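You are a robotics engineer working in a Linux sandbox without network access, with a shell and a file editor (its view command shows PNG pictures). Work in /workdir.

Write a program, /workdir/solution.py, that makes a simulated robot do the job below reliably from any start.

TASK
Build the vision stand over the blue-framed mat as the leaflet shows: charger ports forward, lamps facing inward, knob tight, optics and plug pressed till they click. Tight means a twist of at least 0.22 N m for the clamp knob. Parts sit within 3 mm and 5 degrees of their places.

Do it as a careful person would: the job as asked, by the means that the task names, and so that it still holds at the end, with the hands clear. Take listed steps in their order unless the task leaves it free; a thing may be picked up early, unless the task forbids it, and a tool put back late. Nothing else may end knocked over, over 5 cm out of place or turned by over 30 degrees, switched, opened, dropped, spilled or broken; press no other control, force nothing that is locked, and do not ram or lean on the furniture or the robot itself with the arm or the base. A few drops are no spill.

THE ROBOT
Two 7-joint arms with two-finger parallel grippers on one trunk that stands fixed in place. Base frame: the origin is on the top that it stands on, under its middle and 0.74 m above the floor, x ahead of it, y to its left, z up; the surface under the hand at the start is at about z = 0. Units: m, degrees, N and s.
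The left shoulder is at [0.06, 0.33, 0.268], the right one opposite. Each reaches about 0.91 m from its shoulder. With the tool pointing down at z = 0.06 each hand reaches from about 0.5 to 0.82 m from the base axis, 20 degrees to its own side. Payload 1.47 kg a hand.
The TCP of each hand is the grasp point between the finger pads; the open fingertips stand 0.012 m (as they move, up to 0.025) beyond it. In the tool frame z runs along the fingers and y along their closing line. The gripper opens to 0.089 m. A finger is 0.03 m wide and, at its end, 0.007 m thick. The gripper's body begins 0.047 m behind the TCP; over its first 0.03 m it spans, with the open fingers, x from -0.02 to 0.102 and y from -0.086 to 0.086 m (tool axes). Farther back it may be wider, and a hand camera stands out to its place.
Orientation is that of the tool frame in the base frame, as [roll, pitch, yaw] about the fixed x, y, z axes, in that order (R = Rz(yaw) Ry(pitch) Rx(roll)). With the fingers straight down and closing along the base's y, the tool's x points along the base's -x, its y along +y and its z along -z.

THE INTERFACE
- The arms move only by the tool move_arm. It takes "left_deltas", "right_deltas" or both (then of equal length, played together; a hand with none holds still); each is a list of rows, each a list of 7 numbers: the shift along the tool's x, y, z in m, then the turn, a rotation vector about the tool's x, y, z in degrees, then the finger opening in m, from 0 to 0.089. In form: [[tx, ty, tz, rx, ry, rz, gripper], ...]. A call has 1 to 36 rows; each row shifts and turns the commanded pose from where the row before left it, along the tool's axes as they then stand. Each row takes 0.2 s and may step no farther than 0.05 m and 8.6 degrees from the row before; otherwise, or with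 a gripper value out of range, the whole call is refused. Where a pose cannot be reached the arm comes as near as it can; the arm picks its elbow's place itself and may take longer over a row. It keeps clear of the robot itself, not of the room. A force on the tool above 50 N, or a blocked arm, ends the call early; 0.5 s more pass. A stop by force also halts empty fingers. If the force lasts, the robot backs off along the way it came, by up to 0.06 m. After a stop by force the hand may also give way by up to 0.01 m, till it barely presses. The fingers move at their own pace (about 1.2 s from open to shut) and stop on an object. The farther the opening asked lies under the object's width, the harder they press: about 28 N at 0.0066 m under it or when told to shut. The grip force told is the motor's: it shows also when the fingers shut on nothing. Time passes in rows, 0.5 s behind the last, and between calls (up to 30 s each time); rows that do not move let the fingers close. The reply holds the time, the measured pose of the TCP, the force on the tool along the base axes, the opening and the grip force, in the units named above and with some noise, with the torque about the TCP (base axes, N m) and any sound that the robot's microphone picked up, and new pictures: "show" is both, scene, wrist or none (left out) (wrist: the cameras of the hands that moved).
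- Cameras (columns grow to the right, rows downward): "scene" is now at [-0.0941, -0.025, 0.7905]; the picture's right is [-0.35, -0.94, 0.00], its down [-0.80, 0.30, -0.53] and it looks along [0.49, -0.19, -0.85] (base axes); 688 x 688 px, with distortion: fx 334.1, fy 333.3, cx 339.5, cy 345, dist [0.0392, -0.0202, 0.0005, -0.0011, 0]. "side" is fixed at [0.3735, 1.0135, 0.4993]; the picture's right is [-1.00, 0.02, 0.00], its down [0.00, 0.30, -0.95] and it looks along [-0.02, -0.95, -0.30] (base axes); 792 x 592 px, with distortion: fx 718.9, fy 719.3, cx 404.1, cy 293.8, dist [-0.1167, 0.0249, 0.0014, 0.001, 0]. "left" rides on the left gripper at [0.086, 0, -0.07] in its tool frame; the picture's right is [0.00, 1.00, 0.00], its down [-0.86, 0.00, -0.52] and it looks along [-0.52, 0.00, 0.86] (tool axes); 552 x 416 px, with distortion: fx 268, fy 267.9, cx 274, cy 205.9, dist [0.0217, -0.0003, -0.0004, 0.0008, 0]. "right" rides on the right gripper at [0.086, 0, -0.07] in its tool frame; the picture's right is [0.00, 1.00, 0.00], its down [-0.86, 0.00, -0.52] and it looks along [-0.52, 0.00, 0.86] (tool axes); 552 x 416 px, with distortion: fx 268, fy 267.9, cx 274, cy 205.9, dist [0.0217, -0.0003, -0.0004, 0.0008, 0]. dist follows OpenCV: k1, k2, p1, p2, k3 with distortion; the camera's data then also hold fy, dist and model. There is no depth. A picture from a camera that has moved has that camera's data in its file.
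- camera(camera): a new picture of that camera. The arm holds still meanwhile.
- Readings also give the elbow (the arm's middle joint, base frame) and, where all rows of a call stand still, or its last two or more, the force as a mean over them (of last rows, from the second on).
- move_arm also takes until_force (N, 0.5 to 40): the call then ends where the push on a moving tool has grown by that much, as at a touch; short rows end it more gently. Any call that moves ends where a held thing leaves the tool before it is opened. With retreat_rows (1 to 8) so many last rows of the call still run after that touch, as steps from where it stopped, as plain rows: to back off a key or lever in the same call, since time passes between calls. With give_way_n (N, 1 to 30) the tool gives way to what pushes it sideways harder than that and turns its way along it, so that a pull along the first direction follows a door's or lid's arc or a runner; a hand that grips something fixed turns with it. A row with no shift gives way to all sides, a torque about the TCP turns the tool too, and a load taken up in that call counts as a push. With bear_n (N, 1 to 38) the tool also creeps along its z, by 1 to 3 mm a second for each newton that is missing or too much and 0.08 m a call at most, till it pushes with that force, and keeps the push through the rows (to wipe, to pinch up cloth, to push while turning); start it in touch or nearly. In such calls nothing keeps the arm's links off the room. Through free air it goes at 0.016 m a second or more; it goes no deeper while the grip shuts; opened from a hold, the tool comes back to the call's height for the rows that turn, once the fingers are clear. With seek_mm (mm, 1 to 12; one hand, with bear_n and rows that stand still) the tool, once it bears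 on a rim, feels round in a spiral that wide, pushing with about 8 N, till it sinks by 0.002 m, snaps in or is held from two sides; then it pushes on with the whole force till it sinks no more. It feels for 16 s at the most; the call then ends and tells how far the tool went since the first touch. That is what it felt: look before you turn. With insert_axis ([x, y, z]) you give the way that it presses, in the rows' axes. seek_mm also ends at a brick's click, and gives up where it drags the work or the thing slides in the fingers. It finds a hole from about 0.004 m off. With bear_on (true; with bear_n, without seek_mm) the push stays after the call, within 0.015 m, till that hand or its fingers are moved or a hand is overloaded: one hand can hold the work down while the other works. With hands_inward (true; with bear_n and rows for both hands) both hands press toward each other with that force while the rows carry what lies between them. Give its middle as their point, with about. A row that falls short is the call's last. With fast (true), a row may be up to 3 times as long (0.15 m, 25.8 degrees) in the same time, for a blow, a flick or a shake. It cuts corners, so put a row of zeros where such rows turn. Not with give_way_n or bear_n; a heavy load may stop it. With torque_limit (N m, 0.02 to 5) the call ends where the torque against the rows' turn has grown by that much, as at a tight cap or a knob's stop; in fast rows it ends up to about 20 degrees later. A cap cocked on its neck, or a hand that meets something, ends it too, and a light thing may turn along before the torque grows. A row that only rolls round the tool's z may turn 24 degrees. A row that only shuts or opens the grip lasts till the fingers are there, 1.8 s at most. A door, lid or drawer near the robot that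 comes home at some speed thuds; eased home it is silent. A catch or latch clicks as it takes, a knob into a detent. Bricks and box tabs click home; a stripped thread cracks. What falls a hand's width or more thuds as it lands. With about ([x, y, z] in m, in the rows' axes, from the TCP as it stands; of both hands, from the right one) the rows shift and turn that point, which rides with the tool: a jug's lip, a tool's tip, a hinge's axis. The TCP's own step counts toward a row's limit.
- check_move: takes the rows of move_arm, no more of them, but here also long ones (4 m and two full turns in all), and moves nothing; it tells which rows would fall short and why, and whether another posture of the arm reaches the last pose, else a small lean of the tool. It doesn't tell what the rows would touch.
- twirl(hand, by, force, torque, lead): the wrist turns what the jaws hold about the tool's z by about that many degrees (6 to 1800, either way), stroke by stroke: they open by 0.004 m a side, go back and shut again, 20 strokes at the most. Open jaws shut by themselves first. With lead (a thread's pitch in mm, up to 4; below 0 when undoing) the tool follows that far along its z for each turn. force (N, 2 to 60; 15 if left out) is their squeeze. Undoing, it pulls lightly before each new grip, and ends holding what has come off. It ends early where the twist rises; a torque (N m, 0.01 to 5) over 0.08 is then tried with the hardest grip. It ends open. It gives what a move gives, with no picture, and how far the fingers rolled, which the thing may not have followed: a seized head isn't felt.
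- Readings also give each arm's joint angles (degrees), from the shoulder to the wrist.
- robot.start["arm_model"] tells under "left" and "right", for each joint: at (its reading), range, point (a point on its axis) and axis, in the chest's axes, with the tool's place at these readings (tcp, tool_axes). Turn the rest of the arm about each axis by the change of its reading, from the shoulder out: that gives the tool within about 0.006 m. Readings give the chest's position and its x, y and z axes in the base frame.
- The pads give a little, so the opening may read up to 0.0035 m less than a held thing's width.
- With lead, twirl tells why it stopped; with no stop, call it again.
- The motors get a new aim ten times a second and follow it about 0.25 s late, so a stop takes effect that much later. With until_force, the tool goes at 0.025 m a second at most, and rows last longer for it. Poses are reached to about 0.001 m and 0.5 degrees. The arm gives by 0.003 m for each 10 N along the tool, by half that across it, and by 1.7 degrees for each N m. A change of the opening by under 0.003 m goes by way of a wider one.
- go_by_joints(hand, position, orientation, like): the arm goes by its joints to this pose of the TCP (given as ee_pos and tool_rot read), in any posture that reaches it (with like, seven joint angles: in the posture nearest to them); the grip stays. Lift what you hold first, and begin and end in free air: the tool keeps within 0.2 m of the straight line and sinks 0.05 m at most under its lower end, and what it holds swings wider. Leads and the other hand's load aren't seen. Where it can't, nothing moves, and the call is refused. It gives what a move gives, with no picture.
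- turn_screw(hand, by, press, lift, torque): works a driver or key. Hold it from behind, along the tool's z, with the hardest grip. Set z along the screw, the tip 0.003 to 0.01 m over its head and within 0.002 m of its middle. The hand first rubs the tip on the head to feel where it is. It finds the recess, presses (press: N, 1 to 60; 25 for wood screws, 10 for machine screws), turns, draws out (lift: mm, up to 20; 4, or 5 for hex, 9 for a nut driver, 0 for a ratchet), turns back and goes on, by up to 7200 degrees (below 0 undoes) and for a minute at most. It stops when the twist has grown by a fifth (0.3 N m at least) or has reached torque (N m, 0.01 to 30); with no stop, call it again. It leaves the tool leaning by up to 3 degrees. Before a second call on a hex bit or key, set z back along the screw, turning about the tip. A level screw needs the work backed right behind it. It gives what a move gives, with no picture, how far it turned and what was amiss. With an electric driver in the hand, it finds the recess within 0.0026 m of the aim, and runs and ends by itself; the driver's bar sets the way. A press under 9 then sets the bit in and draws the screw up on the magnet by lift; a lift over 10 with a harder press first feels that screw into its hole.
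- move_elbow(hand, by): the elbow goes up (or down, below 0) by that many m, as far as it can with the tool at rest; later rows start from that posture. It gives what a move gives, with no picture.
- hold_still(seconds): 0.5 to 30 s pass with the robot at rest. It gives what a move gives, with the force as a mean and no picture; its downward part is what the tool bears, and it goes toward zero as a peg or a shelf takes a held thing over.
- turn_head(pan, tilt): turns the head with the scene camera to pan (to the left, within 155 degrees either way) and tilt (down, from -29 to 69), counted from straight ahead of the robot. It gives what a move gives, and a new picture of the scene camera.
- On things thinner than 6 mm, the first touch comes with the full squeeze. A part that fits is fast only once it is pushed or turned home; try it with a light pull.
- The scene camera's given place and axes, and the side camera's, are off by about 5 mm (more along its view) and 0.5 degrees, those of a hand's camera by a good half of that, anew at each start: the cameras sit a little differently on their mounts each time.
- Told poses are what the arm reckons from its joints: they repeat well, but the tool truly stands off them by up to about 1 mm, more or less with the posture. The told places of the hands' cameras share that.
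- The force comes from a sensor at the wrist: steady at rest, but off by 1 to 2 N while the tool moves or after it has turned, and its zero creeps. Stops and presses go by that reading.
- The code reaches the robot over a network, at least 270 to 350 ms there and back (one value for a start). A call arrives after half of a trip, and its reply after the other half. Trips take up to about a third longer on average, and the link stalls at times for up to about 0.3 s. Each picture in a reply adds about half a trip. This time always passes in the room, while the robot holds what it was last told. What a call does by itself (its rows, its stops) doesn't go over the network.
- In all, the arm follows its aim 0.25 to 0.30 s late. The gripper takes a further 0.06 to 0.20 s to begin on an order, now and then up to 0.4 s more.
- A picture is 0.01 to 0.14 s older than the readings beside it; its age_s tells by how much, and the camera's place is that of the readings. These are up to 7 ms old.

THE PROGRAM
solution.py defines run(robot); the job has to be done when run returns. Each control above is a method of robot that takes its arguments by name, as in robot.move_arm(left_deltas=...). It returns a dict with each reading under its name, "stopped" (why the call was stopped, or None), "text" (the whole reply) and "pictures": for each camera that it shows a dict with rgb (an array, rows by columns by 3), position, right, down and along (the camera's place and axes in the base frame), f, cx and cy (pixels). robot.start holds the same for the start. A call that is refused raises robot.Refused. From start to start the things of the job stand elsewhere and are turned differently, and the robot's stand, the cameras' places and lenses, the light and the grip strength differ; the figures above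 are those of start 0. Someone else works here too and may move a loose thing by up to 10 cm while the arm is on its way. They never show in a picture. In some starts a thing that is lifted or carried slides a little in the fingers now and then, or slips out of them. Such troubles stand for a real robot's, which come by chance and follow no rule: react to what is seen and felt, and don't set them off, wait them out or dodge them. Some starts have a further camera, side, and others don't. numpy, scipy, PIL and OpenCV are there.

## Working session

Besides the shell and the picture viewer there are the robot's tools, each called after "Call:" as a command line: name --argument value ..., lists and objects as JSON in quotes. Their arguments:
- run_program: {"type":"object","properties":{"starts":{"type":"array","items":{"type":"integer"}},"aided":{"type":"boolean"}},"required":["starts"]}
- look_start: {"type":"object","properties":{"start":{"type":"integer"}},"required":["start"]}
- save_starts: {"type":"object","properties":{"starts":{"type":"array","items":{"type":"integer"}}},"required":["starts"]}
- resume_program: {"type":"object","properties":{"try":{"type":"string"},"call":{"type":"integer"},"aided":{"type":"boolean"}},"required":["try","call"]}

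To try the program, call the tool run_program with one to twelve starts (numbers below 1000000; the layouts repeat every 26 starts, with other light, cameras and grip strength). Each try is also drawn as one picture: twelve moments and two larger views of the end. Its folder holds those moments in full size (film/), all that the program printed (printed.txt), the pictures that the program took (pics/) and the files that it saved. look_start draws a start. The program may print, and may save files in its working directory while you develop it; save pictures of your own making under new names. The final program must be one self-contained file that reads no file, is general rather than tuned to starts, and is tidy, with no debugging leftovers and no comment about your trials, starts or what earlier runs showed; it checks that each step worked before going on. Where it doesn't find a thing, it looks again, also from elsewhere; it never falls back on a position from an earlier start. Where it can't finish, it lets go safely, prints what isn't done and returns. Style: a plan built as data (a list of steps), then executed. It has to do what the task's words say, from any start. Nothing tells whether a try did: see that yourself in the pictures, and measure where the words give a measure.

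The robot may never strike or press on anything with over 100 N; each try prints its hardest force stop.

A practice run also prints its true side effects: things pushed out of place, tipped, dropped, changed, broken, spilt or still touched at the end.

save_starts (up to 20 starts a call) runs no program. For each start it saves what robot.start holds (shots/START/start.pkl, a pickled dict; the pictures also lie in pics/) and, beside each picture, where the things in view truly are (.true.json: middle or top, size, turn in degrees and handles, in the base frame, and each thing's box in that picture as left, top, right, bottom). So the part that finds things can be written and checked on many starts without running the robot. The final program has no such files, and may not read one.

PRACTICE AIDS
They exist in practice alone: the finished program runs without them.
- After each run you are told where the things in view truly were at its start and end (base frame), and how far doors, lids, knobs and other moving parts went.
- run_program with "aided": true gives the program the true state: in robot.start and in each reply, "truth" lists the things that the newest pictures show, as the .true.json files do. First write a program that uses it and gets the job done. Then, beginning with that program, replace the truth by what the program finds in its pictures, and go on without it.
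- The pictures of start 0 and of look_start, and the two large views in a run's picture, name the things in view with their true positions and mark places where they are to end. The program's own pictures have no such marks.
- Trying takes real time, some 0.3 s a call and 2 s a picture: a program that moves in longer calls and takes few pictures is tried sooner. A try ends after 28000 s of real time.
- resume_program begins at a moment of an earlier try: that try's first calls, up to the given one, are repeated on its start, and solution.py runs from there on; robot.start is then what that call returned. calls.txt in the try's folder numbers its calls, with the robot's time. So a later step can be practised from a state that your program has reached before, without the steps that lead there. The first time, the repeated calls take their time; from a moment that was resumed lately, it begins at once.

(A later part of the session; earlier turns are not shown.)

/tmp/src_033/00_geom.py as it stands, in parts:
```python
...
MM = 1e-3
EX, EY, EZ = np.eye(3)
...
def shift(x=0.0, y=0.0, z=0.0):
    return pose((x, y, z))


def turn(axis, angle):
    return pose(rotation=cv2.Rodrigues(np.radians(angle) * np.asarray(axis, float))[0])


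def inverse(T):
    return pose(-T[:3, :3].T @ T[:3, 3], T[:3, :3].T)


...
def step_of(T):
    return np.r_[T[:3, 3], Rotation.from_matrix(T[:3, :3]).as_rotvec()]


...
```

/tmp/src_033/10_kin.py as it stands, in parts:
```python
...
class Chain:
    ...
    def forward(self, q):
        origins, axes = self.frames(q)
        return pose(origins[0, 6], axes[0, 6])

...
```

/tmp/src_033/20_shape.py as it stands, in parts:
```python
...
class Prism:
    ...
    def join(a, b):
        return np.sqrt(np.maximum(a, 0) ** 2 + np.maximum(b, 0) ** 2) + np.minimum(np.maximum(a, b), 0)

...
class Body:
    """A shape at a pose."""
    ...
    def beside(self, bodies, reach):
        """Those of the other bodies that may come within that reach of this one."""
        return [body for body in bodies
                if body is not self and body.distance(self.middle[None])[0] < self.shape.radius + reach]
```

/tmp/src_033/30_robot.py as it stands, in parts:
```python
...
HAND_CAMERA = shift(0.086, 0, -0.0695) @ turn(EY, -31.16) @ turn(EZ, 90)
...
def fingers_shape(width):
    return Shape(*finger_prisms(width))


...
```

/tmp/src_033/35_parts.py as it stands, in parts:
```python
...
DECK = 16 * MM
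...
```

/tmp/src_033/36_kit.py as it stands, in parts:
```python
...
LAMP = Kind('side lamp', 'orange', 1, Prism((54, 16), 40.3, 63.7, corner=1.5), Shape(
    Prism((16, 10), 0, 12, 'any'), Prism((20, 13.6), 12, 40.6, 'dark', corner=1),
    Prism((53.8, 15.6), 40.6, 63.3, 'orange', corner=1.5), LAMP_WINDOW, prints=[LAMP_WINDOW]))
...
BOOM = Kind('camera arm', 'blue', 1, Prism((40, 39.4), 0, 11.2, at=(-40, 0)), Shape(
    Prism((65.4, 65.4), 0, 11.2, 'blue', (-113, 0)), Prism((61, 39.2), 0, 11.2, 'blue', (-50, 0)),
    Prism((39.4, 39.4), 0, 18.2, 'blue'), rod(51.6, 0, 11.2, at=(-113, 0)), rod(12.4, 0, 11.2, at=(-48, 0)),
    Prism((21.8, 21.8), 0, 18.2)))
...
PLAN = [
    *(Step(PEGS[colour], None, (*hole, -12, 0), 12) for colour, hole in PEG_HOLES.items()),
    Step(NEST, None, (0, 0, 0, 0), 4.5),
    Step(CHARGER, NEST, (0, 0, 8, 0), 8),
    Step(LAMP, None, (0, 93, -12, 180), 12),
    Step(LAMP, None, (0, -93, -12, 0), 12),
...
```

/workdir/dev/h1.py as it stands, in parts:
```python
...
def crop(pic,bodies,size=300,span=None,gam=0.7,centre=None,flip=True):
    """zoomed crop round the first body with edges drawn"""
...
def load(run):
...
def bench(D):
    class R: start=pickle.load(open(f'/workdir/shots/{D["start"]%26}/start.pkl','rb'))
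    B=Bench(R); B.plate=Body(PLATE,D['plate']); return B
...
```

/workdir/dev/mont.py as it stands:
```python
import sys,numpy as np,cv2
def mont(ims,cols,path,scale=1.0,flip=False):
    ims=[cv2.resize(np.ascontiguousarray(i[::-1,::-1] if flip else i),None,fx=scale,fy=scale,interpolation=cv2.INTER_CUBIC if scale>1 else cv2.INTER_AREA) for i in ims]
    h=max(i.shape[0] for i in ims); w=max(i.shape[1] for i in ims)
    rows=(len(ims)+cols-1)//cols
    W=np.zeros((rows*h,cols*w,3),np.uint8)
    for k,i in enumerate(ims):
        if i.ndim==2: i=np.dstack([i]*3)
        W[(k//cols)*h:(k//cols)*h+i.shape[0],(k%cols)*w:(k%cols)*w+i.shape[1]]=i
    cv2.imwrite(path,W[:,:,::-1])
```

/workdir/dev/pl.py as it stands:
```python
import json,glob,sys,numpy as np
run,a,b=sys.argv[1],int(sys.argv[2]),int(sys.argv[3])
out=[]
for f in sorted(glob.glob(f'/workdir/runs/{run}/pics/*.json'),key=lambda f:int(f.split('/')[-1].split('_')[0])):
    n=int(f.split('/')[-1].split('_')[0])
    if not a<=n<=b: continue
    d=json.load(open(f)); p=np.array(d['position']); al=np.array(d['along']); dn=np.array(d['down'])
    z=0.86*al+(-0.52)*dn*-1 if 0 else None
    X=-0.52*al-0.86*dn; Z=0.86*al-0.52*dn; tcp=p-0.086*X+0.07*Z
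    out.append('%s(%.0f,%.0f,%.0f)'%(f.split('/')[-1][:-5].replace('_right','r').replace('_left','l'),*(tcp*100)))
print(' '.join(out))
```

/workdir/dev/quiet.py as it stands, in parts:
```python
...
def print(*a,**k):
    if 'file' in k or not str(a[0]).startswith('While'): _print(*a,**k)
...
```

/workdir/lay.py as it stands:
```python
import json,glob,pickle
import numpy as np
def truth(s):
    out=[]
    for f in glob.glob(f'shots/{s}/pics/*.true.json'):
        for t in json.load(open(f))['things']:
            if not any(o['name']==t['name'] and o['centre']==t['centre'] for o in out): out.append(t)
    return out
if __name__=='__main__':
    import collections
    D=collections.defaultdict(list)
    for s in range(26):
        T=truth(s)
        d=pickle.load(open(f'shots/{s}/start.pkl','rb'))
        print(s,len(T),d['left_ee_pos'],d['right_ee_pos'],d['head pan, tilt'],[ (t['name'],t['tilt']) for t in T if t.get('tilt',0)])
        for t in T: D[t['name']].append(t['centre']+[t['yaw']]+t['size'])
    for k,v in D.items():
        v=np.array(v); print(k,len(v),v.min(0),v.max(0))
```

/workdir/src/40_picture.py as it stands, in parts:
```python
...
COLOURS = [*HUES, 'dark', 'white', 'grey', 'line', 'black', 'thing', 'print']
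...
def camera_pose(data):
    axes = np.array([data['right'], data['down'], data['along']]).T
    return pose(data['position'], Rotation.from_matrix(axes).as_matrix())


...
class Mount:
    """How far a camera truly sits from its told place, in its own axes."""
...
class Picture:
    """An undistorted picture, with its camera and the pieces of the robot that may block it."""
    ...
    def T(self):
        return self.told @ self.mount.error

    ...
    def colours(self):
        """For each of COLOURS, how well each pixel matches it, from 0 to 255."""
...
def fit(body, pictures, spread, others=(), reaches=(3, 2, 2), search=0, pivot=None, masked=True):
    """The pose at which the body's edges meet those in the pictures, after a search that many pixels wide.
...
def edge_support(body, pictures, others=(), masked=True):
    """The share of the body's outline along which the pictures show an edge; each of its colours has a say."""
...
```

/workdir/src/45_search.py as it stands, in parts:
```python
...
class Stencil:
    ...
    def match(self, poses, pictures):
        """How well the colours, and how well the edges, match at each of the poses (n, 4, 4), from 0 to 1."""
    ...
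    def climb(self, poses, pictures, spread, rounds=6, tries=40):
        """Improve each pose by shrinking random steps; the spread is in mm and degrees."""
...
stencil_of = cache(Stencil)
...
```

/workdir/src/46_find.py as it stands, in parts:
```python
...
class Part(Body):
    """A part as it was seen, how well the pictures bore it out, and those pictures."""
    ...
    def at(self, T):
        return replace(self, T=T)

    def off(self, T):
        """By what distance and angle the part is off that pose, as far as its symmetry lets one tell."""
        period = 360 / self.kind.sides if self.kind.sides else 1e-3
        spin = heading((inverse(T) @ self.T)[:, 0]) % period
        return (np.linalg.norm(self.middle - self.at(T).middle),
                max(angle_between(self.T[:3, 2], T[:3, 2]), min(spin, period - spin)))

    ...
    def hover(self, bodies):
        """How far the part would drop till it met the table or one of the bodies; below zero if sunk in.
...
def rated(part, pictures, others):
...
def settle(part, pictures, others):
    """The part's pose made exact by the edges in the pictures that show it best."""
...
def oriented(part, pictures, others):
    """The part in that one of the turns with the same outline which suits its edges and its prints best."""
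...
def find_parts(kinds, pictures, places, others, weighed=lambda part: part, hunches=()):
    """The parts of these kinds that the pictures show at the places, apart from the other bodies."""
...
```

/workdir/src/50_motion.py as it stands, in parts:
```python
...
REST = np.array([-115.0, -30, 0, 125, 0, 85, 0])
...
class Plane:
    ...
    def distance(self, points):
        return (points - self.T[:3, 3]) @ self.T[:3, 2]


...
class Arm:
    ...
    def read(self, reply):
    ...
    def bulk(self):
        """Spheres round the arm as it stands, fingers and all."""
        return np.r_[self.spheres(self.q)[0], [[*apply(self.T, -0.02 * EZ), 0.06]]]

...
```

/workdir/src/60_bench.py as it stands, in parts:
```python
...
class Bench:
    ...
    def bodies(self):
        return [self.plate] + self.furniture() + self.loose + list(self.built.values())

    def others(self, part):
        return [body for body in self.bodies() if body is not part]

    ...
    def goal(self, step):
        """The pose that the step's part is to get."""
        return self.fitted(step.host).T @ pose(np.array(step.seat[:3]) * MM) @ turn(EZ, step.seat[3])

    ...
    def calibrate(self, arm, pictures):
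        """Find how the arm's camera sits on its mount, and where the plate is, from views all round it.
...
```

```bash
cd /workdir && cat src/50_motion.py
```

```text
# ---------------------------------------------------------------- moving the arms

REST = np.array([-115.0, -30, 0, 125, 0, 85, 0])


class Trouble(Exception):
    """Something that was tried did not work. The weight tells how much that speaks against trying it again."""
    weight = 1.5


class Blocked(Trouble):
    """An arm could not go where it was sent."""
    weight = 5.0


class OutOfReach(Blocked):
    """An arm would have come too near the robot itself, or to the end of a joint."""


class Rethink(Trouble):
    """A part is not quite as the move was planned for."""
    weight = 0.3


class Plane:
    """All that lies below the x-y plane of a pose."""

    def __init__(self, T):
        self.T = T

    def distance(self, points):
        return (points - self.T[:3, 3]) @ self.T[:3, 2]


class Room:
    """What an arm must keep off: all below a floor, the wall behind the table, and a cloud of points."""

    def __init__(self, points, wall, floor):
        self.tree, self.wall, self.floor = cKDTree(points), wall, floor

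    def distances(self, points, limit):
        """How far the points are from the cloud and the wall, up to the limit, and how high over the floor."""
        nearest = np.minimum(self.tree.query(points, distance_upper_bound=limit)[0], limit)
        return np.array([np.minimum(nearest, self.wall.distance(points)), points[..., 2] - self.floor])


def gaps(a, b):
    """The gap between each sphere of a (n, i, 4) and each of b (n, j, 4)."""
    squares = (np.sum(a[..., :3] ** 2, -1)[..., None] + np.sum(b[..., :3] ** 2, -1)[..., None, :]
               - 2 * a[..., :3] @ transposed(b[..., :3]))
    return np.sqrt(np.maximum(squares, 0)) - a[..., 3, None] - b[..., None, :, 3]


def wrist_flip(q):
    """0 for postures with the wrist the usual way round, else the way in which it is rolled over."""
    return np.sign(q[..., 4]) * ((q[..., 5] < 0) & (abs(q[..., 4]) > 90))


@lru_cache(40)
def sparse_cloud(shape):
    return thinned(np.r_[shape.creases[0], shape.skin[0]], 14 * MM)


class Arm:
    """One arm: its readings, its clearances and its moves."""
    SELF_GAP, NEIGHBOUR_GAP, ROOM_GAP, TOOL_GAP = 14 * MM, 48 * MM, 20 * MM, 14 * MM
    PACE = np.array([1.0, 1.0, 0.8, 0.8, 0.6, 0.6, 0.4])
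    LINK = LIMB_LINKS[:, None]
    OWN_GAPS = np.select([(LINK >= 5) & (LIMB_LINKS == 0), LINK + (LINK == 6) - LIMB_LINKS >= 3],
                         [NEIGHBOUR_GAP, SELF_GAP], -np.inf)

    def __init__(self, robot, name, sounds):
        self.robot, self.name, self.sounds = robot, name, sounds
        self.chain = Chain(robot.start['arm_model'][name], robot.start['chest position'])
        self.foot = Body(ARM_FOOT, pose(self.chain.shoulder * [1, 1, 0]))
        self.mount = Mount()
        self.other = None
        self.load = None
        self.opening = OPEN
        self.reckoning = pose()
        self.way_in = []
        self.read(robot.start)
        self.waiting = self.bulk()

    def read(self, reply):
        position, angles, self.q, self.force = (np.array(reply[f'{self.name}_{key}'], float)
                                                for key in ('ee_pos', 'tool_rot', 'joint angles', 'contact_force'))
        self.told = pose(position, Rotation.from_euler('xyz', angles, degrees=True).as_matrix())
        self.width = reply[f'{self.name}_gripper_width']
        if reply.get('heard'):
            self.sounds.append(reply['heard'])
        return reply

    @property
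    def holding(self):
        """Whether something keeps the fingers from closing as far as they were told to."""
        return self.width > self.opening + 2.5 * MM

    @property
    def T(self):
        """The tool's pose, in agreement with the place told for its camera in the last picture."""
        return self.told @ self.reckoning

    def picture(self, *poses):
        """Go straight through the poses, if any, and take a picture at rest."""
        if poses:
            self.glide(*poses)
        data = self.play(self.still(1), show='wrist')['pictures'][self.name]
        self.reckoning = inverse(self.told) @ camera_pose(data) @ inverse(HAND_CAMERA)
        spheres = np.r_[self.spheres(self.q)[0, LIMB_LINKS < 5], self.neighbours]
        return Picture(data, self.mount, spheres, self.fingers())

    def fingers(self):
        return Body(fingers_shape(round(self.width, 3)), self.T)

    def under_fingers(self):
        """Points just under the lowest part of the fingers."""
        points = self.fingers().cloud - 4 * MM * EZ
        return points[(points[:, 2] < points[:, 2].min() + 0.02) & (self.fingers().distance(points) > 1.5 * MM)]

    # Clearances

    def spheres(self, q):
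        origins, axes = self.chain.frames(q)
        middles = origins[:, LIMB_LINKS] + np.einsum('nkij,kj->nki', axes[:, LIMB_LINKS], LIMB_BEADS[:, :3])
        return np.insert(middles, 3, LIMB_BEADS[:, 3], 2)

    def bulk(self):
        """Spheres round the arm as it stands, fingers and all."""
        return np.r_[self.spheres(self.q)[0], [[*apply(self.T, -0.02 * EZ), 0.06]]]

    @property
    def neighbours(self):
        """The mast, and the other arm where it waits while this one works."""
        return np.r_[self.other.waiting, MAST_BEADS]

    def from_foot(self, T):
        """The level way to that pose from the nearer of the two arms' feet."""
        return min(((T - arm.foot.T)[:3, 3] * [1, 1, 0] for arm in (self, self.other)), key=np.linalg.norm)

    def limb_slack(self, q, room):
        """For each posture, how much more room the links have than they need."""
        own = self.spheres(q)
        limbs = own[:, (LIMB_LINKS > 0) & (LIMB_LINKS < 6)]
        return np.min([(gaps(own, own) - self.OWN_GAPS).min((1, 2)),
                       gaps(own, self.neighbours).min((1, 2)) - self.NEIGHBOUR_GAP,
                       (room.distances(limbs[..., :3], 0.09) - limbs[..., 3]).min((0, 2)) - self.ROOM_GAP], 0)

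    def tool_slack(self, positions, rotations, room, opening=None):
        """How much more room than they need the gripper and its load have, from things and from the floor."""
        points = sparse_cloud(gripper_shape(round(opening or self.width, 2)))
        if self.load:
            points = np.r_[points, apply(self.load.T, sparse_cloud(self.load.shape))]
        points = points @ transposed(rotations) + positions[..., None, :]
        return room.distances(points, 0.03).min(-1) - self.TOOL_GAP

    def has_room(self, T, room, opening=None):
        return self.tool_slack(T[:3, 3], T[:3, :3], room, opening).min() >= 0

    def slack(self, q, room):
        """The slack of the links and both slacks of the tool (3, n) in these postures."""
        origins, axes = self.chain.frames(q)
        return np.vstack([self.limb_slack(q, room), self.tool_slack(origins[:, 6], axes[:, 6], room)])

    def trace(self, q, poses, room, leeway=0.0):
        """The posture that the arm ends in if its tool goes through the poses, or None if it cannot."""
        path = [q]
        for T in poses[::-3][::-1]:
            path.append(self.chain.follow(path[-1], T))
            if path[-1] is None or abs(path[-1] - path[-2]).max() > 60:
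                return None
        return path[-1] if self.limb_slack(np.array(path), room).min() > -leeway else None

    def postures(self, poses, room, flip=0):
        """Postures at the first pose from which the tool can go on through the others, the best first.

        Each comes with a measure of its awkwardness. Those that are reached only by way of the mast are left out.
        """
        options = self.chain.postures(poses[-1], 7.0)
        options = options[(wrist_flip(options) == flip) & (abs(options[:, 0] + options[:, 2] - 25) < 180)]
        if not len(options):
            return
        x, y = self.spheres(options)[..., :2].T
        behind_mast = np.any((x < 0) & (abs(y) < 0.04), 0)
        slack = np.where(behind_mast, 0, self.limb_slack(options, room))
        ends = np.minimum(options - self.chain.low, self.chain.high - options)
        awkward = (2 * ramp(slack, 0.02, 0) + np.sum(ramp(ends, 20, 0) ** 2, 1) + ramp(options[:, 3], 55, 25)
                   + 0.5 * ramp(abs(options[:, 1]), 12, 0) + 0.5 * ramp(abs(options[:, 5]), 15, 0)
                   + 2 * ramp(options[:, 3], 155, 172) + 2 * ramp(options[:, 1], -55, -90)
                   + ramp(abs(options[:, 0]), 115, 160) + np.sum((options[:, [2, 4]] / 120) ** 2, 1))
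        for index in [i for i in np.argsort(awkward + self.stride(options, self.q) / 250) if slack[i] > 0][:12:2]:
            if (q := self.trace(options[index], poses[-2::-1], room)) is not None:
                yield q, awkward[index] + 2 * ramp(self.limb_slack(q, room)[0], 0.016, 0)

    # Moves through free air

    def stride(self, a, b):
        """How far the joints have to go between postures."""
        return np.linalg.norm((a - b) * self.PACE, axis=-1)

    def route(self, goal, room, dead_ends):
        """Postures that lead to the goal along clear straight lines of the joints, or None.

        Near either end, the route may lack as much room as that end does.
        """
        lack = np.minimum(self.slack(np.array([self.q, goal]), room) - MM, 0)

        def clear(a, b):
            line = np.linspace(a, b, 2 + int(self.stride(a, b) / 2))
            if any(self.stride(line, end).min() < 5 for end in dead_ends):
                return False
            needed = np.min(lack[..., None] * [ramp(self.stride(line, end), 25, 8) for end in (self.q, goal)], 1)
            return all(np.all(self.slack(line[part], room) >= needed[:, part])
                       for part in (slice(len(line) // 2 % 5, None, 5), slice(None)))

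        def exits(q):
            away = self.from_foot(T := self.chain.forward(q))
            ways = [0.04 * EZ, 0.1 * EZ] if np.linalg.norm(away) > 0.18 else [0.1 * unit(away), 0.15 * EX + 0.04 * EZ]
            ends = [self.chain.follow(q, pose(way) @ T) for way in ways]
            return [[q]] + [[q, end] for end in ends if end is not None and clear(q, end)]

        def nearest(tree, q):
            return min(tree, key=lambda branch: self.stride(branch[-1], q))

        def shortened(path):
            if len(path) == 1:
                return []
            skip = next(i for i in range(len(path) - 1, 0, -1) if i == 1 or clear(path[0], path[i]))
            return [path[skip]] + shortened(path[skip:])

        if clear(self.q, goal):
            return [goal]
        trees = exits(self.q), exits(goal)
        pairs = sorted(itertools.product(*map(enumerate, trees)), key=lambda pair: pair[0][0] ** 2 + pair[1][0] ** 2)
        for (_, out), (_, back) in pairs[1:]:
            if clear(out[-1], back[-1]):
                return shortened(out + back[::-1])
        random = np.random.default_rng(0)
        for count in range(300):
            aim = self.q + random.random() * (goal - self.q)
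            if self.load:
                aim = self.chain.follow(aim, pose(0.08 * (random.normal(size=3) + EZ)) @ self.chain.forward(aim))
            else:
                aim[1:6] += random.random() * (REST[1:6] - aim[1:6])
                aim = np.clip(aim + random.normal(size=7) * (6 + count / 12), self.chain.low + 15, self.chain.high - 15)
            if aim is None or self.slack(aim, room).min() < 0:
                continue
            branches = [nearest(tree, aim) for tree in trees]
            reached = [clear(branch[-1], aim) for branch in branches]
            if all(reached):
                return shortened(branches[0] + [aim] + branches[1][::-1])
            for tree, branch in itertools.compress(zip(trees, branches), reached):
                tree.append(branch + [aim])
        return None

    def legs(self, a, b):
        """Cut a line of the joints into legs on which the tool keeps near a straight line."""
        tcp = self.chain.frames(np.linspace(a, b, 9))[0][:, 6]
        bulge = np.linalg.norm(tcp - np.linspace(tcp[0], tcp[-1], 9), axis=1).max()
        if bulge < 0.12 and tcp[:, 2].min() > min(tcp[0, 2], tcp[-1, 2]) - 0.03:
            return [b]
        return self.legs(a, (a + b) / 2) + self.legs((a + b) / 2, b)

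    def swing(self, q):
        """Go to a posture by the joints or, if that is refused, along the tool's path."""
        T = self.chain.forward(q)
        angles = Rotation.from_matrix(T[:3, :3]).as_euler('xyz', degrees=True)
        try:
            reply = self.read(self.robot.go_by_joints(
                hand=self.name, position=T[:3, 3].tolist(), orientation=angles.tolist(), like=q.tolist()))
        except self.robot.Refused:
            line = np.linspace(self.q, q, 2 + int(abs(q - self.q).max() / 12))
            return self.glide(*map(self.chain.forward, line[1:]), step=0.04, swing=8.0)
        if reply['stopped']:
            raise Blocked(f'the {self.name} arm was stopped: {reply["stopped"]}')

    def back_off(self, room):
        """Take the tool a little farther from the robot, if there is room for that."""
        T = pose(0.06 * unit(self.from_foot(self.T))) @ self.T
        if self.has_room(T, room):
            self.glide(T)

    def travel(self, goal, room):
        """Go to a posture by a clear route, which is planned anew where the arm has strayed from it.

        Tells whether the tool got there.
        """
        dead_ends = []
        for _ in range(5):
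            route = self.route(goal, room, dead_ends)
            if route is None:
                break
            try:
                for q in [q for a, b in itertools.pairwise([self.q] + route) for q in self.legs(a, b)]:
                    self.swing(q)
                    if abs(self.spheres(q) - self.spheres(self.q)).max() > 0.03:
                        break
            except OutOfReach:
                dead_ends.append(self.q + 6 * (q - self.q) / max(self.stride(q, self.q), 1))
                self.back_off(room)
            if close(self.T, self.chain.forward(goal), 0.012, 4):
                return True
        return False

    def park(self, room):
        for _ in range(2):
            if abs(self.q - REST).max() > 20:
                with suppress(Blocked):
                    self.travel(REST, room)
        self.waiting = self.bulk()

    # Straight moves

    def rows(self, *poses, step=0.02, swing=6.0):
        """Rows that lead from where the tool is through the poses."""
        rows = []
        for a, b in itertools.pairwise((self.T, *poses)):
            distance, angle = apart(a, b)
            count = int(max(1, np.ceil(distance / step), np.ceil(angle / swing)))
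            whole = step_of(inverse(a) @ b)
            for i in range(count):
                row = step_of(inverse(nudge(whole * i / count)) @ nudge(whole * (i + 1) / count))
                rows.append([*row[:3].tolist(), *np.degrees(row[3:]).tolist(), self.opening])
        return rows

    def still(self, count):
        return [[0.0] * 6 + [self.opening]] * count

    def play(self, rows, **options):
        for first in range(0, len(rows), 36):
            reply = self.read(self.robot.move_arm(**{f'{self.name}_deltas': rows[first:first + 36]}, **options))
            if reply['stopped']:
                break
            if 'out of reach' in reply['text']:
                raise OutOfReach(f'the {self.name} arm cannot reach that far')
        return reply

    def glide(self, *poses, rest=0, **pace):
        if stopped := self.play(self.rows(*poses, **pace) + self.still(rest))['stopped']:
            raise Blocked(f'the {self.name} arm was stopped: {stopped}')

    def feel(self, *poses, force, step):
        """Go slowly through the poses till the tool meets something."""
        self.play(self.rows(*poses, step=step), until_force=force)

    def inch(self, way):
        """Shift the tool's aim by a small step, given in the base frame, and let the force settle."""
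        self.play([[*(way @ self.T[:3, :3]).tolist(), 0.0, 0.0, 0.0, self.opening]] + self.still(2))

    def withdraw(self):
        """Go back up the way that the tool came down."""
        way, self.way_in = [T for T in self.way_in[::-1] if T[2, 3] > self.T[2, 3] + 0.012], []
        if way:
            self.glide(shift(z=0.01) @ self.T, *way)

    def grip(self, opening):
        self.opening = float(np.clip(opening, 0, OPEN))
        self.play(self.still(3))
```

```bash
cd /workdir && cat > dev/h3.py <<'E'
import sys, json
exec(open('dev/h1.py').read())
class Run:
    def __init__(s,run,plate):
        s.dir=f'/workdir/runs/{run}/pics/'; s.M={'left':Mount(),'right':Mount()}
        s.files={int(f.split('/')[-1].split('_')[0]):f for f in glob.glob(s.dir+'*.json') if not f.split('/')[-1].startswith('000')}
        s.start=int(run.split('start')[-1]); B=s.B=bench(dict(start=s.start,plate=shift(*plate,DECK))); B.__class__=Builder; B.calibrated=list(B.arms)
        for a in B.arms:
            a.mount=s.M[a.name]; ids=[k for k in sorted(s.files) if a.name in s.files[k]][:4]
            print(a.name,ids,B.calibrate(a,[s.pic(k) for k in ids]),step_of(a.mount.error)*1e3,B.plate.T[:3,3]*1e3)
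            a.q=REST.copy(); a.told=a.chain.forward(a.q); a.waiting=a.bulk()
    @cache
    def pic(s,k,width=0.089):
        f=s.files[k]; d=json.load(open(f)); d['rgb']=cv2.imread(f[:-4]+'png')[...,::-1].copy()
        return Picture(d,s.M['left' if 'left' in f else 'right'],fingers=Body(fingers_shape(width),camera_pose(d)@inverse(HAND_CAMERA)))
    def build(s,k):
        for st in PLAN[:k]: s.B.built[st]=Part(st.kind.shape,s.B.goal(st),st.kind)
E
cat > /tmp/a.py <<'E'
exec(open('dev/h3.py').read())
R=Run('037_start135',(0.335,-0.055)); R.build(9); B=R.B
st=PLAN[9]; part=Part(BOOM.shape,B.goal(st),BOOM); others=B.others(part)
print(part.middle)
for ids in ([563],[567,569,571,577],[588,594,596,599],[638,640,642,644]):
    ps=[R.pic(k,0.054 if k==563 else 0.089) for k in ids]
    o=part.beside(others,0.12)
    s=part.at(fit(part,ps,(1,1,3,.3,.3,2),o,search=10))
    print(ids,'fit',s.middle*1e3,s.off(part.T),'edge',edge_support(s,ps,o),'col',stencil_of(s.shape).match(s.T[None],ps)[0][0],'hover',s.hover(o),'sunk',[round(-b.distance(s.cloud).min()*1e3,1) for b in s.beside(o,0)], rated(s,ps,o).rating)
    if len(ps)>1:
        t=settle(part,ps,others); print('   settle',t.middle*1e3,t.tilt,t.rating)
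E
export OMP_NUM_THREADS=1 OPENBLAS_NUM_THREADS=1; python3 /tmp/a.py; sed -n '470,520p' runs/037_start135/calls.txt | tr '\n' ';' | sed 's/ s move_arm//g'; python3 dev/pl.py 037_start135 440 565
```

```text
left [6, 8, 11, 13] True [ 0.02  1.16  3.45 -0.35  0.74  0.24] [336.4  -54.28  16.05]
right [21, 23, 26, 28] True [-3.21  2.6   0.13 -2.13 -1.48  2.07] [335.41 -53.82  15.98]
[ 0.39 -0.05  0.16]
[563] fit [383.92 -53.93 151.71] (np.float64(0.003685079414517718), np.float64(2.4866773912283406)) edge 0.41874812885804824 col 0.32310785701201167 hover 0.0 sunk [np.float64(3.0)] 0.18048987386576465
[567, 569, 571, 577] fit [384.31 -53.92 150.23] (np.float64(0.004977261221617069), np.float64(1.2537543236664948)) edge 0.311196326182006 col 0.23507837216552568 hover 0.0 sunk [np.float64(4.8)] 0.04450919526284411
   settle [383.18 -51.99 155.5 ] 0.0028433963233193615 0.12950580968771536
[588, 594, 596, 599] fit [384.98 -52.89 153.52] (np.float64(0.0018880343880731453), np.float64(0.2449305208399437)) edge 0.254753609003365 col 0.12826013898293812 hover 0.0 sunk [np.float64(1.3)] 0.09123599196960692
   settle [384.97 -52.85 153.5 ] 0.0028433963233193615 0.09149122808619435
[638, 640, 642, 644] fit [385.29 -53.07 151.95] (np.float64(0.0032323827390658964), np.float64(0.4609209157825944)) edge 0.265739523678184 col 0.3156962738110586 hover 0.0 sunk [np.float64(3.3)] 0.10142281527416781
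   settle [385.2  -52.98 151.91] 0.0028433963233193615 0.10093102049957048
470 1268.0;471 1269.0;472 1271.3;473 1279.4;474 1281.6;475 1283.5;476 1284.9;477 1286.1;478 1288.0;479 1291.5 s go_by_joints;480 1294.1 s go_by_joints;481 1297.1 s go_by_joints;482 1299.7 s go_by_joints;483 1302.3 s go_by_joints;484 1304.5;485 1306.9;486 1308.0;487 1311.0;488 1313.0;489 1314.5;490 1316.7;491 1318.9 s go_by_joints;492 1320.8;493 1321.9;494 1324.2;495 1326.3;496 1328.1;497 1332.9;498 1334.8;499 1336.3;500 1337.4;501 1339.2;502 1341.6 s go_by_joints;503 1343.7;504 1344.8;505 1347.8 s go_by_joints;506 1348.9;507 1352.0 s go_by_joints;508 1353.0;509 1355.6 s go_by_joints;510 1358.0 s go_by_joints;511 1360.7 s go_by_joints;512 1363.1 s go_by_joints;513 1365.4;514 1366.5;515 1388.2 s go_by_joints;516 1389.3;517 1392.3 s go_by_joints;518 1393.4;519 1396.1 s go_by_joints;520 1397.2;443l(34,4,11) 453r(32,25,14) 455r(28,23,14) 457r(29,19,14) 459r(33,21,14) 468l(29,26,24) 470l(29,26,10) 479l(9,13,11) 488l(12,10,16) 490l(11,13,16) 493l(10,13,16) 501r(13,14,16) 504r(15,13,23) 506r(15,13,7) 515r(34,-12,10) 521r(34,-12,11) 524r(36,-29,23) 526r(36,-30,23) 533r(45,-5,21) 539r(45,-5,19) 547l(46,-22,13) 549l(46,-22,7) 556l(41,-5,21) 563l(41,-5,22)
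```

```bash
cd /workdir && cat dev/mont.py; cat >> /tmp/a.py <<'E'
ims=[]
for k in (567,569,571,577,580,582):
    ims.append(crop(R.pic(k),[part],size=400,flip=False))
for k in (567,571):
    p=R.pic(k); q=Picture.__new__(Picture); q.__dict__.update(p.__dict__); q.rgb=np.dstack([p.colours[COLOURS.index('blue')]]*3); ims.append(crop(q,[part],size=400,flip=False))
cv2.imwrite('/tmp/m.png',np.vstack([np.hstack(ims[:4]),np.hstack(ims[4:])])[...,::-1])
E
export OMP_NUM_THREADS=1 OPENBLAS_NUM_THREADS=1; python3 /tmp/a.py >/dev/null
```

```text
import sys,numpy as np,cv2
def mont(ims,cols,path,scale=1.0,flip=False):
    ims=[cv2.resize(np.ascontiguousarray(i[::-1,::-1] if flip else i),None,fx=scale,fy=scale,interpolation=cv2.INTER_CUBIC if scale>1 else cv2.INTER_AREA) for i in ims]
    h=max(i.shape[0] for i in ims); w=max(i.shape[1] for i in ims)
    rows=(len(ims)+cols-1)//cols
    W=np.zeros((rows*h,cols*w,3),np.uint8)
    for k,i in enumerate(ims):
        if i.ndim==2: i=np.dstack([i]*3)
        W[(k//cols)*h:(k//cols)*h+i.shape[0],(k%cols)*w:(k%cols)*w+i.shape[1]]=i
    cv2.imwrite(path,W[:,:,::-1])
```

View /tmp/m.png

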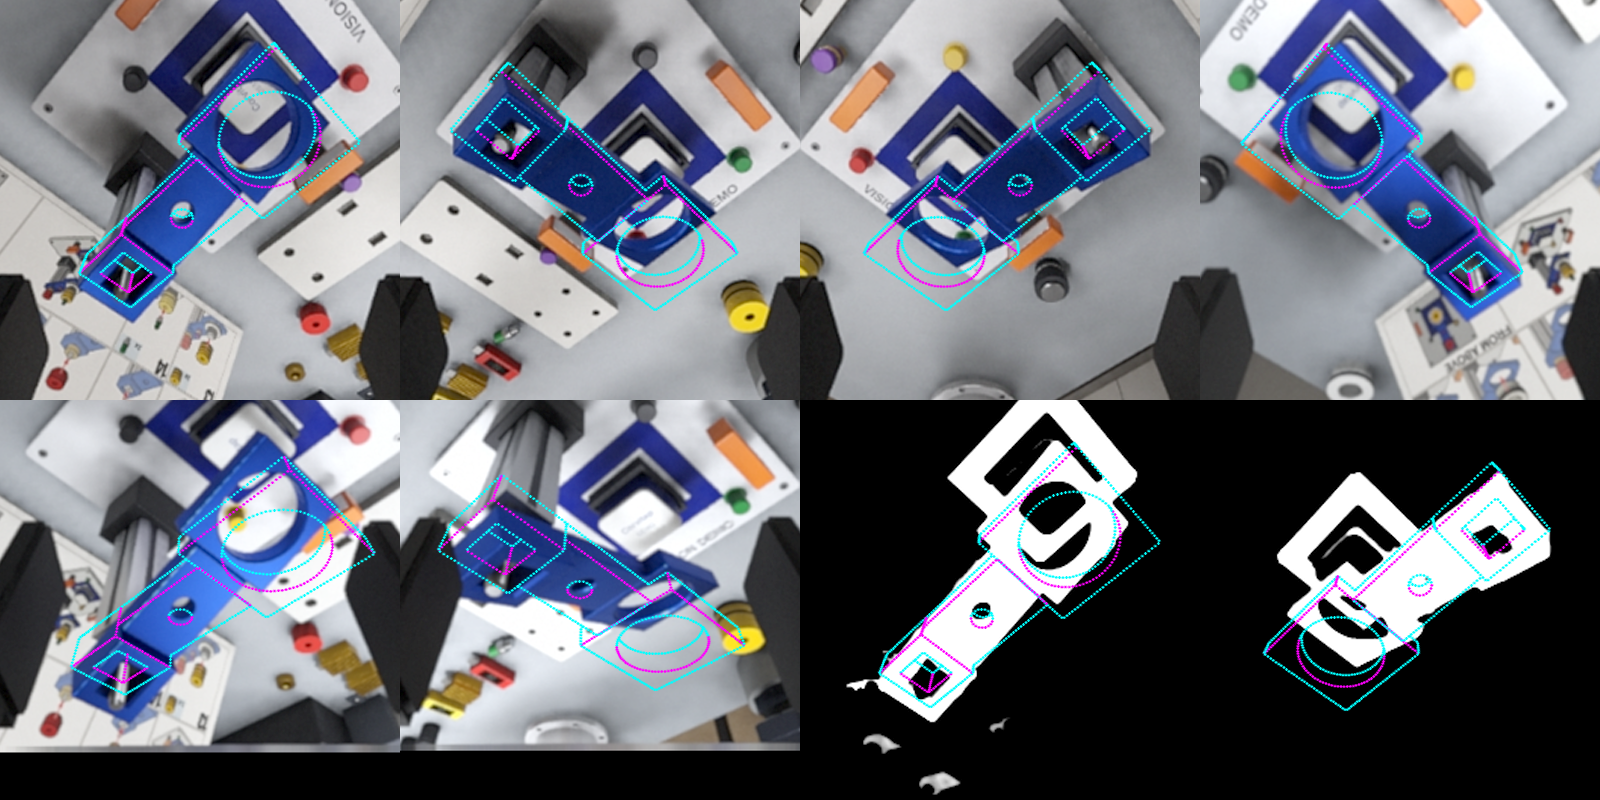

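```bash
cd /workdir && cat > /tmp/a.py <<'E'
exec(open('dev/h3.py').read())
R=Run('037_start135',(0.335,-0.055)); R.build(9); B=R.B
st=PLAN[9]; goal=B.goal(st); part=Part(BOOM.shape,goal,BOOM); others=B.others(part)
for ids in ([567,569,571,577],[588,594,596,599]):
  ps=[R.pic(k) for k in ids]
  for up,t in ((0,-8),(10,-8),(10,-15),(10,-25)):
    h=part.at(shift(z=up*MM)@goal@turn(EY,t)); t0=time.time()
    s=settle(h,ps,others); print(up,t,'settle',(s.T-goal)[:3,3]*1e3,round(s.tilt,1),round(s.rating,2),[round(-b.distance(s.cloud).min()*1e3,1) for b in s.beside(others,0)],round(edge_support(s,ps,others),2),round(time.time()-t0,1))
  for up in (0,10):
    t0=time.time()
    P,S=stencil_of(BOOM.shape).climb((shift(z=up*MM)@goal)[None],ps,(2.5,2.5,2.5,9,9,5),rounds=7,tries=30)
    h=part.at(P[0]); s=settle(h,ps,others); print('climb',S,round(h.tilt),(s.T-goal)[:3,3]*1e3,round(s.tilt,1),round(s.rating,2),round(time.time()-t0,1))
E
export OMP_NUM_THREADS=1 OPENBLAS_NUM_THREADS=1; python3 /tmp/a.py; sed -n 1,200p src/45_search.py | sed -n '/def climb/,/^def /p'; python3 - <<'E'
import json,numpy as np
for k in ('547_left','549_left','556_left','563_left'):
    d=json.load(open(f'/workdir/runs/037_start135/pics/{k}.json')); p=np.array(d['position']); al=np.array(d['along']); dn=np.array(d['down'])
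    X=-0.5175*al-0.8557*dn; Z=0.8557*al-0.5175*dn; print(k,np.round((p-0.086*X+0.07*Z)*1e3,1),np.round(X,2),np.round(Z,2))
E
```

```text
left [6, 8, 11, 13] True [ 0.02  1.16  3.45 -0.35  0.74  0.24] [336.4  -54.28  16.05]
right [21, 23, 26, 28] True [-3.21  2.6   0.13 -2.13 -1.48  2.07] [335.41 -53.82  15.98]
0 -8 settle [ 0.02 -0.44 12.3 ] 20.2 0.74 [np.float64(-0.2)] 0.82 1.4
10 -8 settle [-1.25  0.19 12.3 ] 14.0 0.36 [np.float64(0.8)] 0.47 0.4
10 -15 settle [ 0.03 -0.44 12.32] 20.2 0.74 [np.float64(-0.2)] 0.83 0.4
10 -25 settle [ 0.02 -0.44 12.27] 20.2 0.74 [np.float64(-0.2)] 0.83 0.4
climb [0.33] 9 [ 4.3  -1.55  7.2 ] 12.0 0.11 0.4
climb [0.28] 1 [ 3.48 -2.43  5.75] 0.0 0.1 0.4
0 -8 settle [-0.53 -0.25 12.95] 20.5 0.59 [np.float64(0.5)] 0.78 1.1
10 -8 settle [-1.88  0.76 13.46] 14.2 0.26 [np.float64(1.1)] 0.39 0.4
10 -15 settle [-0.52 -0.25 12.97] 20.5 0.59 [np.float64(0.5)] 0.77 0.4
10 -25 settle [-0.53 -0.26 12.9 ] 20.5 0.59 [np.float64(0.5)] 0.78 0.4
climb [0.3] 7 [-0.35 -5.97  3.87] 0.0 0.01 0.4
climb [0.25] 10 [-1.83 -0.39 17.37] 0.0 0.12 0.4
    def climb(self, poses, pictures, spread, rounds=6, tries=40):
        """Improve each pose by shrinking random steps; the spread is in mm and degrees."""
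        random = np.random.default_rng(0)
        spread = np.r_[np.array(spread[:3]) * MM, np.radians(spread[3:])]
        for shrink in 0.7 ** np.arange(rounds):
            steps = random.normal(size=(tries, 6)) * spread * shrink
            steps[0] = 0
            middles = poses[:, :3, :3] @ self.middle + poses[:, :3, 3]
            tried = np.repeat(poses[:, None], tries, 1)
            tried[..., :3, :3] = Rotation.from_rotvec(steps[:, 3:]).as_matrix() @ tried[..., :3, :3]
            tried[..., :3, 3] = middles[:, None] + steps[:, :3] - tried[..., :3, :3] @ self.middle
            tried = self.standing(tried, self.lowest(poses)[:, None] + steps[:, 2])
            scores = self.scores(tried.reshape(-1, 4, 4), pictures).reshape(len(poses), tries)
            poses = tried[np.arange(len(poses)), scores.argmax(1)]
        return poses, scores.max(1)


stencil_of = cache(Stencil)


def agreement(pictures, colour, heights, places, cell):
547_left [ 457.8 -218.2  127.6] [-1.   -0.08 -0.  ] [ 0.  0. -1.]
549_left [ 457.3 -217.9   67.5] [-1.   -0.08 -0.  ] [ 0. -0. -1.]
556_left [409.3 -54.4 212.2] [-1. -0. -0.] [ 0.  0. -1.]
563_left [407.3 -54.6 220.8] [-1.    0.   -0.07] [ 0.07  0.   -1.  ]
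```

```bash
cd /workdir && python3 - <<'E'
import glob,re,collections
D=collections.defaultdict(list)
for f in sorted(glob.glob('runs/03[0-5]_*/log.txt')):
    L=open(f).read().split('\n')
    for i,l in enumerate(L):
        if l.startswith('oriented') and L[i+1].startswith('study'):
            v=sorted(eval(l[9:]),reverse=True); m=re.match(r'study (\D+) (\d) \[(.*?)\]',L[i+1])
            r=max(float(x) for x in re.findall(r'\d\.\d+',m[3]))
            if r>0.4: D[m[1]].append(v[0]-v[1])
for k,v in D.items(): print(k,sorted(v))
E
cat > /tmp/a.py <<'E'
exec(open('dev/h3.py').read())
log=print
R=Run('037_start139',(0.285,-0.055)); R.build(7); B=R.B
ps=[R.pic(k) for k in (801,803)]
f=find_parts([LAMP],ps+[R.pic(811,0.03),R.pic(817,0.03)],np.array([[x,y,0] for x in np.arange(.18,.3,.02) for y in np.arange(-.32,-.2,.02)]),B.bodies())
print([(p.middle,p.rating) for p in f]); p=f[0]
for ids in ([801,803],[811,801,803],[813,811,801,803],[817,815,813,811,801,803]):
    oriented(p,[R.pic(k,0.089 if k<810 else 0.03) for k in ids],B.bodies())
E
export OMP_NUM_THREADS=1 OPENBLAS_NUM_THREADS=1; python3 /tmp/a.py; python3 dev/pl.py 037_start139 0 130
```

```text
part nest [31, 34, 35, 43, 47, 47, 50, 51, 52, 52, 54, 55, 55, 56, 57, 58, 58, 58, 58, 59, 60, 60, 61, 61, 62, 62, 63, 63, 64, 67, 67, 68, 71, 71, 71, 72, 72, 73, 73, 76, 79, 87, 95]
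charger [1, 60, 71, 107, 112, 113, 120, 130, 131, 134, 134, 146, 146, 147, 152, 155, 156, 157, 160, 160, 160, 161, 161, 161, 162, 163, 164, 166, 166, 168, 170, 170, 171, 178, 179, 182, 185, 186, 192, 192, 206]
side lamp [34, 49, 51, 62, 67, 69, 80, 87, 88, 90, 91, 92, 97, 107, 115, 116, 119, 130, 132, 133, 134, 134, 138, 139, 139, 139, 139, 140, 140, 141, 142, 144, 145, 145, 146, 148, 149, 150, 151, 152, 155, 155, 155, 156, 157, 157, 158, 158, 159, 160, 160, 160, 164, 166, 168, 168, 169, 174, 176, 181, 184, 188, 189, 190, 190, 191, 194, 195, 197, 200, 202, 207, 214, 302, 305, 307, 328, 427, 771, 777, 785, 791, 824, 835, 835, 837, 839, 841, 841, 843, 843, 844, 846, 847, 847, 850, 856, 856, 960]
calibrated left 4 0.18566223164260234 [-0.95  0.66 -1.44 -2.82  1.77  1.4 ]
left [6, 8, 12, 14] True [-0.95  0.66 -1.44 -2.82  1.77  1.4 ] [285.23 -55.43  15.97]
calibrated right 4 0.1921496931636545 [-0.81  1.76 -0.82 -1.24  1.98  1.85]
right [23, 26, 29, 31] True [-0.81  1.76 -0.82 -1.24  1.98  1.85] [286.22 -55.48  16.02]
[(array([ 0.22, -0.27,  0.03]), np.float64(0.5576586849098971))]
oriented [45, 56]
oriented [74, 81]
oriented [93, 114]
oriented [159, 134]
000l(32,3,37) 000_scene(-8,-1,68) 000_side(28,70,33) 000r(40,-23,31) 006l(33,-2,23) 008l(24,1,22) 012l(23,-8,23) 014l(29,-8,23) 023r(24,-3,23) 026r(23,-12,22) 029r(32,-10,23) 031r(30,-4,23) 034r(36,25,24) 045l(-2,17,24) 054r(46,-37,24) 060l(46,37,22) 068r(-6,-23,24) 072r(26,-37,24) 079l(-6,18,24) 082l(51,31,24) 090r(54,-43,22) 099r(-14,-23,22) 108l(45,7,24) 110l(45,7,8) 118l(35,-12,8) 124l(35,-12,9) 128l(8,3,14)
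```

```bash
cd /workdir && python3 - <<'E'
import glob,re
for f in sorted(glob.glob('runs/0[23]*/log.txt'))[-42:]:
    L=open(f).read().split('\n'); on=False; out=[]
    for l in L:
        if l.startswith('STEP'): 
            on=l.startswith('STEP camera arm') and 'Seat' in l
            if on: out.append('|'+l.split()[4][0])
        elif on and l.startswith('host'): out.append('H'+','.join('%.1f'%float(x) for x in re.findall(r'-?\d+\.\d*',l)[:2]))
        elif on and l.startswith('short') and len(re.findall(r'-?\d+\.\d*',l))==3: out.append(','.join('%.1f'%float(x) for x in re.findall(r'-?\d+\.\d*',l)))
        elif on and 'seek_mm' in l: out.append('SEEK')
        elif on and l.startswith('TROUBLE'): out.append(l[:40])
    print(f[5:-8],*out)
E
ls dev; cat dev/quiet.py mk.sh
```

```text
029_start13 |r TROUBLE DROPPED |r H-0.5,-1.4 0.3,0.5,0.1 0.3,0.5,0.1
029_start2 |r TROUBLE the right arm was stopped: stopp |r H1.0,-0.1 -0.1,0.1,0.0 -0.1,0.1,0.0
029_start3 |l H0.2,-0.2 -0.1,-0.2,16.0 SEEK -0.8,-0.7,0.8
029_start4 |r TROUBLE DROPPED |r TROUBLE the right arm was stopped: stopp
029_start5 |r TROUBLE DROPPED |l H-2.6,0.0 0.6,0.0,16.7 SEEK 0.2,0.6,0.5
029_start8 |l TROUBLE DROPPED |r H-0.6,-0.0 -0.2,0.1,0.6 -0.2,0.1,0.6
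030_start10 |r H-0.2,-0.0 0.1,-0.3,1.1 0.1,-0.3,1.1
030_start11 |r H1.4,0.0 0.6,0.1,17.6 SEEK -1.2,-1.0,1.2
030_start12 |r H0.8,0.0 -0.2,0.2,16.1 SEEK -2.2,-0.2,-0.1
030_start15 |l H0.6,-0.0 -0.0,-0.1,16.6 SEEK -1.4,0.7,0.7
030_start16 |r H-0.8,0.0 0.8,-0.2,0.3 0.8,-0.2,0.3
030_start18 |r H0.3,-0.0 0.3,0.1,17.1 SEEK -1.7,0.3,0.8
031_start19 |l H0.0,0.0 0.2,-0.1,1.0 0.2,-0.1,1.0
031_start20 |r H-0.1,0.0 0.8,-0.2,0.7 0.8,-0.2,0.7
031_start21 |r H-0.6,0.0 0.8,-0.1,1.2 0.8,-0.1,1.2
031_start22 |r H-1.3,0.0 0.7,0.6,1.6 0.7,0.6,1.6
031_start23 |l H0.4,-0.0 1.0,0.0,17.6 SEEK -1.5,1.6,2.0
031_start24 |r H0.5,-0.0 0.6,0.3,0.8 0.6,0.3,0.8
032_start25
032_start52 |r H-0.5,-0.0 0.7,0.5,16.7 SEEK -1.0,1.0,0.7
032_start53 |l H0.3,-0.0 -0.1,0.5,15.8 SEEK -3.1,-1.5,-0.6
032_start54 |r TROUBLE the right arm was stopped: stopp |r H-1.0,-0.5 -0.0,-0.4,-0.8 -0.0,-0.4,-0.8
032_start56 |r H-2.8,0.0 0.4,0.2,17.0 SEEK 1.8,0.5,-1.1
032_start57 |l H1.3,0.0 -0.3,-0.5,0.2 -0.3,-0.5,0.2
033_start25 |r H0.3,-0.0 0.4,-0.0,1.3 0.4,-0.0,1.3
033_start31
033_start58 |r H0.5,-0.0 0.6,0.8,16.5 SEEK -2.4,3.0,-0.3
033_start59 |l TROUBLE the left arm has no clear way |r H0.2,0.0 0.7,0.0,16.3 SEEK -0.5,-0.1,0.6
033_start61 |l H-0.5,0.0 0.4,-0.3,17.0 SEEK -0.3,0.9,0.6
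033_start69 |r H-0.2,0.0 0.0,-0.1,0.6 0.0,-0.1,0.6
034_start29 |l H0.2,-0.0 -0.5,0.3,1.3 -0.5,0.3,1.3
034_start31 |r H-1.4,0.0 0.4,0.9,1.8 0.4,0.9,1.8
034_start34 |l H1.8,-0.0 -0.3,0.1,1.2 -0.3,0.1,1.2
034_start40 |r H0.3,-0.0 0.3,0.0,16.1 SEEK -1.8,-0.3,-0.1
034_start58 |r H0.9,-0.0 0.2,-0.3,0.6 0.2,-0.3,0.6
034_start59 |l H-0.3,-0.0 -0.1,0.5,0.6 -0.1,0.5,0.6
035_start27 |l H0.0,0.0 -0.1,-0.7,1.3 -0.1,-0.7,1.3
035_start28 |r H0.7,0.0 -0.2,0.2,1.1 -0.2,0.2,1.1
035_start30 |r H-0.9,-0.0 0.5,0.2,1.1 0.5,0.2,1.1
035_start35 |l H-0.1,0.0 0.2,-0.4,16.1 SEEK -0.2,2.0,-0.1
035_start65 |r H2.0,-0.0 -0.2,0.1,16.1 SEEK -2.6,0.3,-0.6 |l 0.2,-0.5,-2.0 0.2,-0.5,-2.0
035_start78 |r H0.8,-0.0 -0.5,0.4,0.9 -0.5,0.4,0.9
base0.py
drops.py
e1.py
e10.py
e11.py
e12.py
e13.py
e14.py
e15.py
e16.py
e17.py
e18.py
e2.py
e3.py
e4.py
e5.py
e6.py
e7.py
e8.py
e9.py
ed.py
h0.py
h1.py
h2.py
h3.py
held.py
kin0.py
mkheld.py
mkstudy.py
mkworld.py
mont.py
mt.py
pf.py
pic0.py
pl.py
prof.py
quiet.py
rs.py
seeks.py
sounds.py
spy.py
stress.py
t_as.py
t_black.py
t_c2.py
t_c3.py
t_c4.py
t_cal.py
t_cl.py
t_col.py
t_cu.py
t_drop.py
t_felt.py
t_find.py
t_fing.py
t_gr.py
t_leaf.py
t_leaf2.py
t_leaf3.py
t_m.py
t_meas.py
t_n.py
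t_or.py
t_pl.py
t_plate.py
t_ref.py
t_route.py
t_sph.py
t_sv.py
t_top.py
worlds.pkl
x0.py

_print=print
def print(*a,**k):
    if 'file' in k or not str(a[0]).startswith('While'): _print(*a,**k)
ATTEMPTS=14
#!/bin/bash
cd /workdir; cat src/*.py "$@" > solution.py; python3 -m py_compile solution.py; date
```

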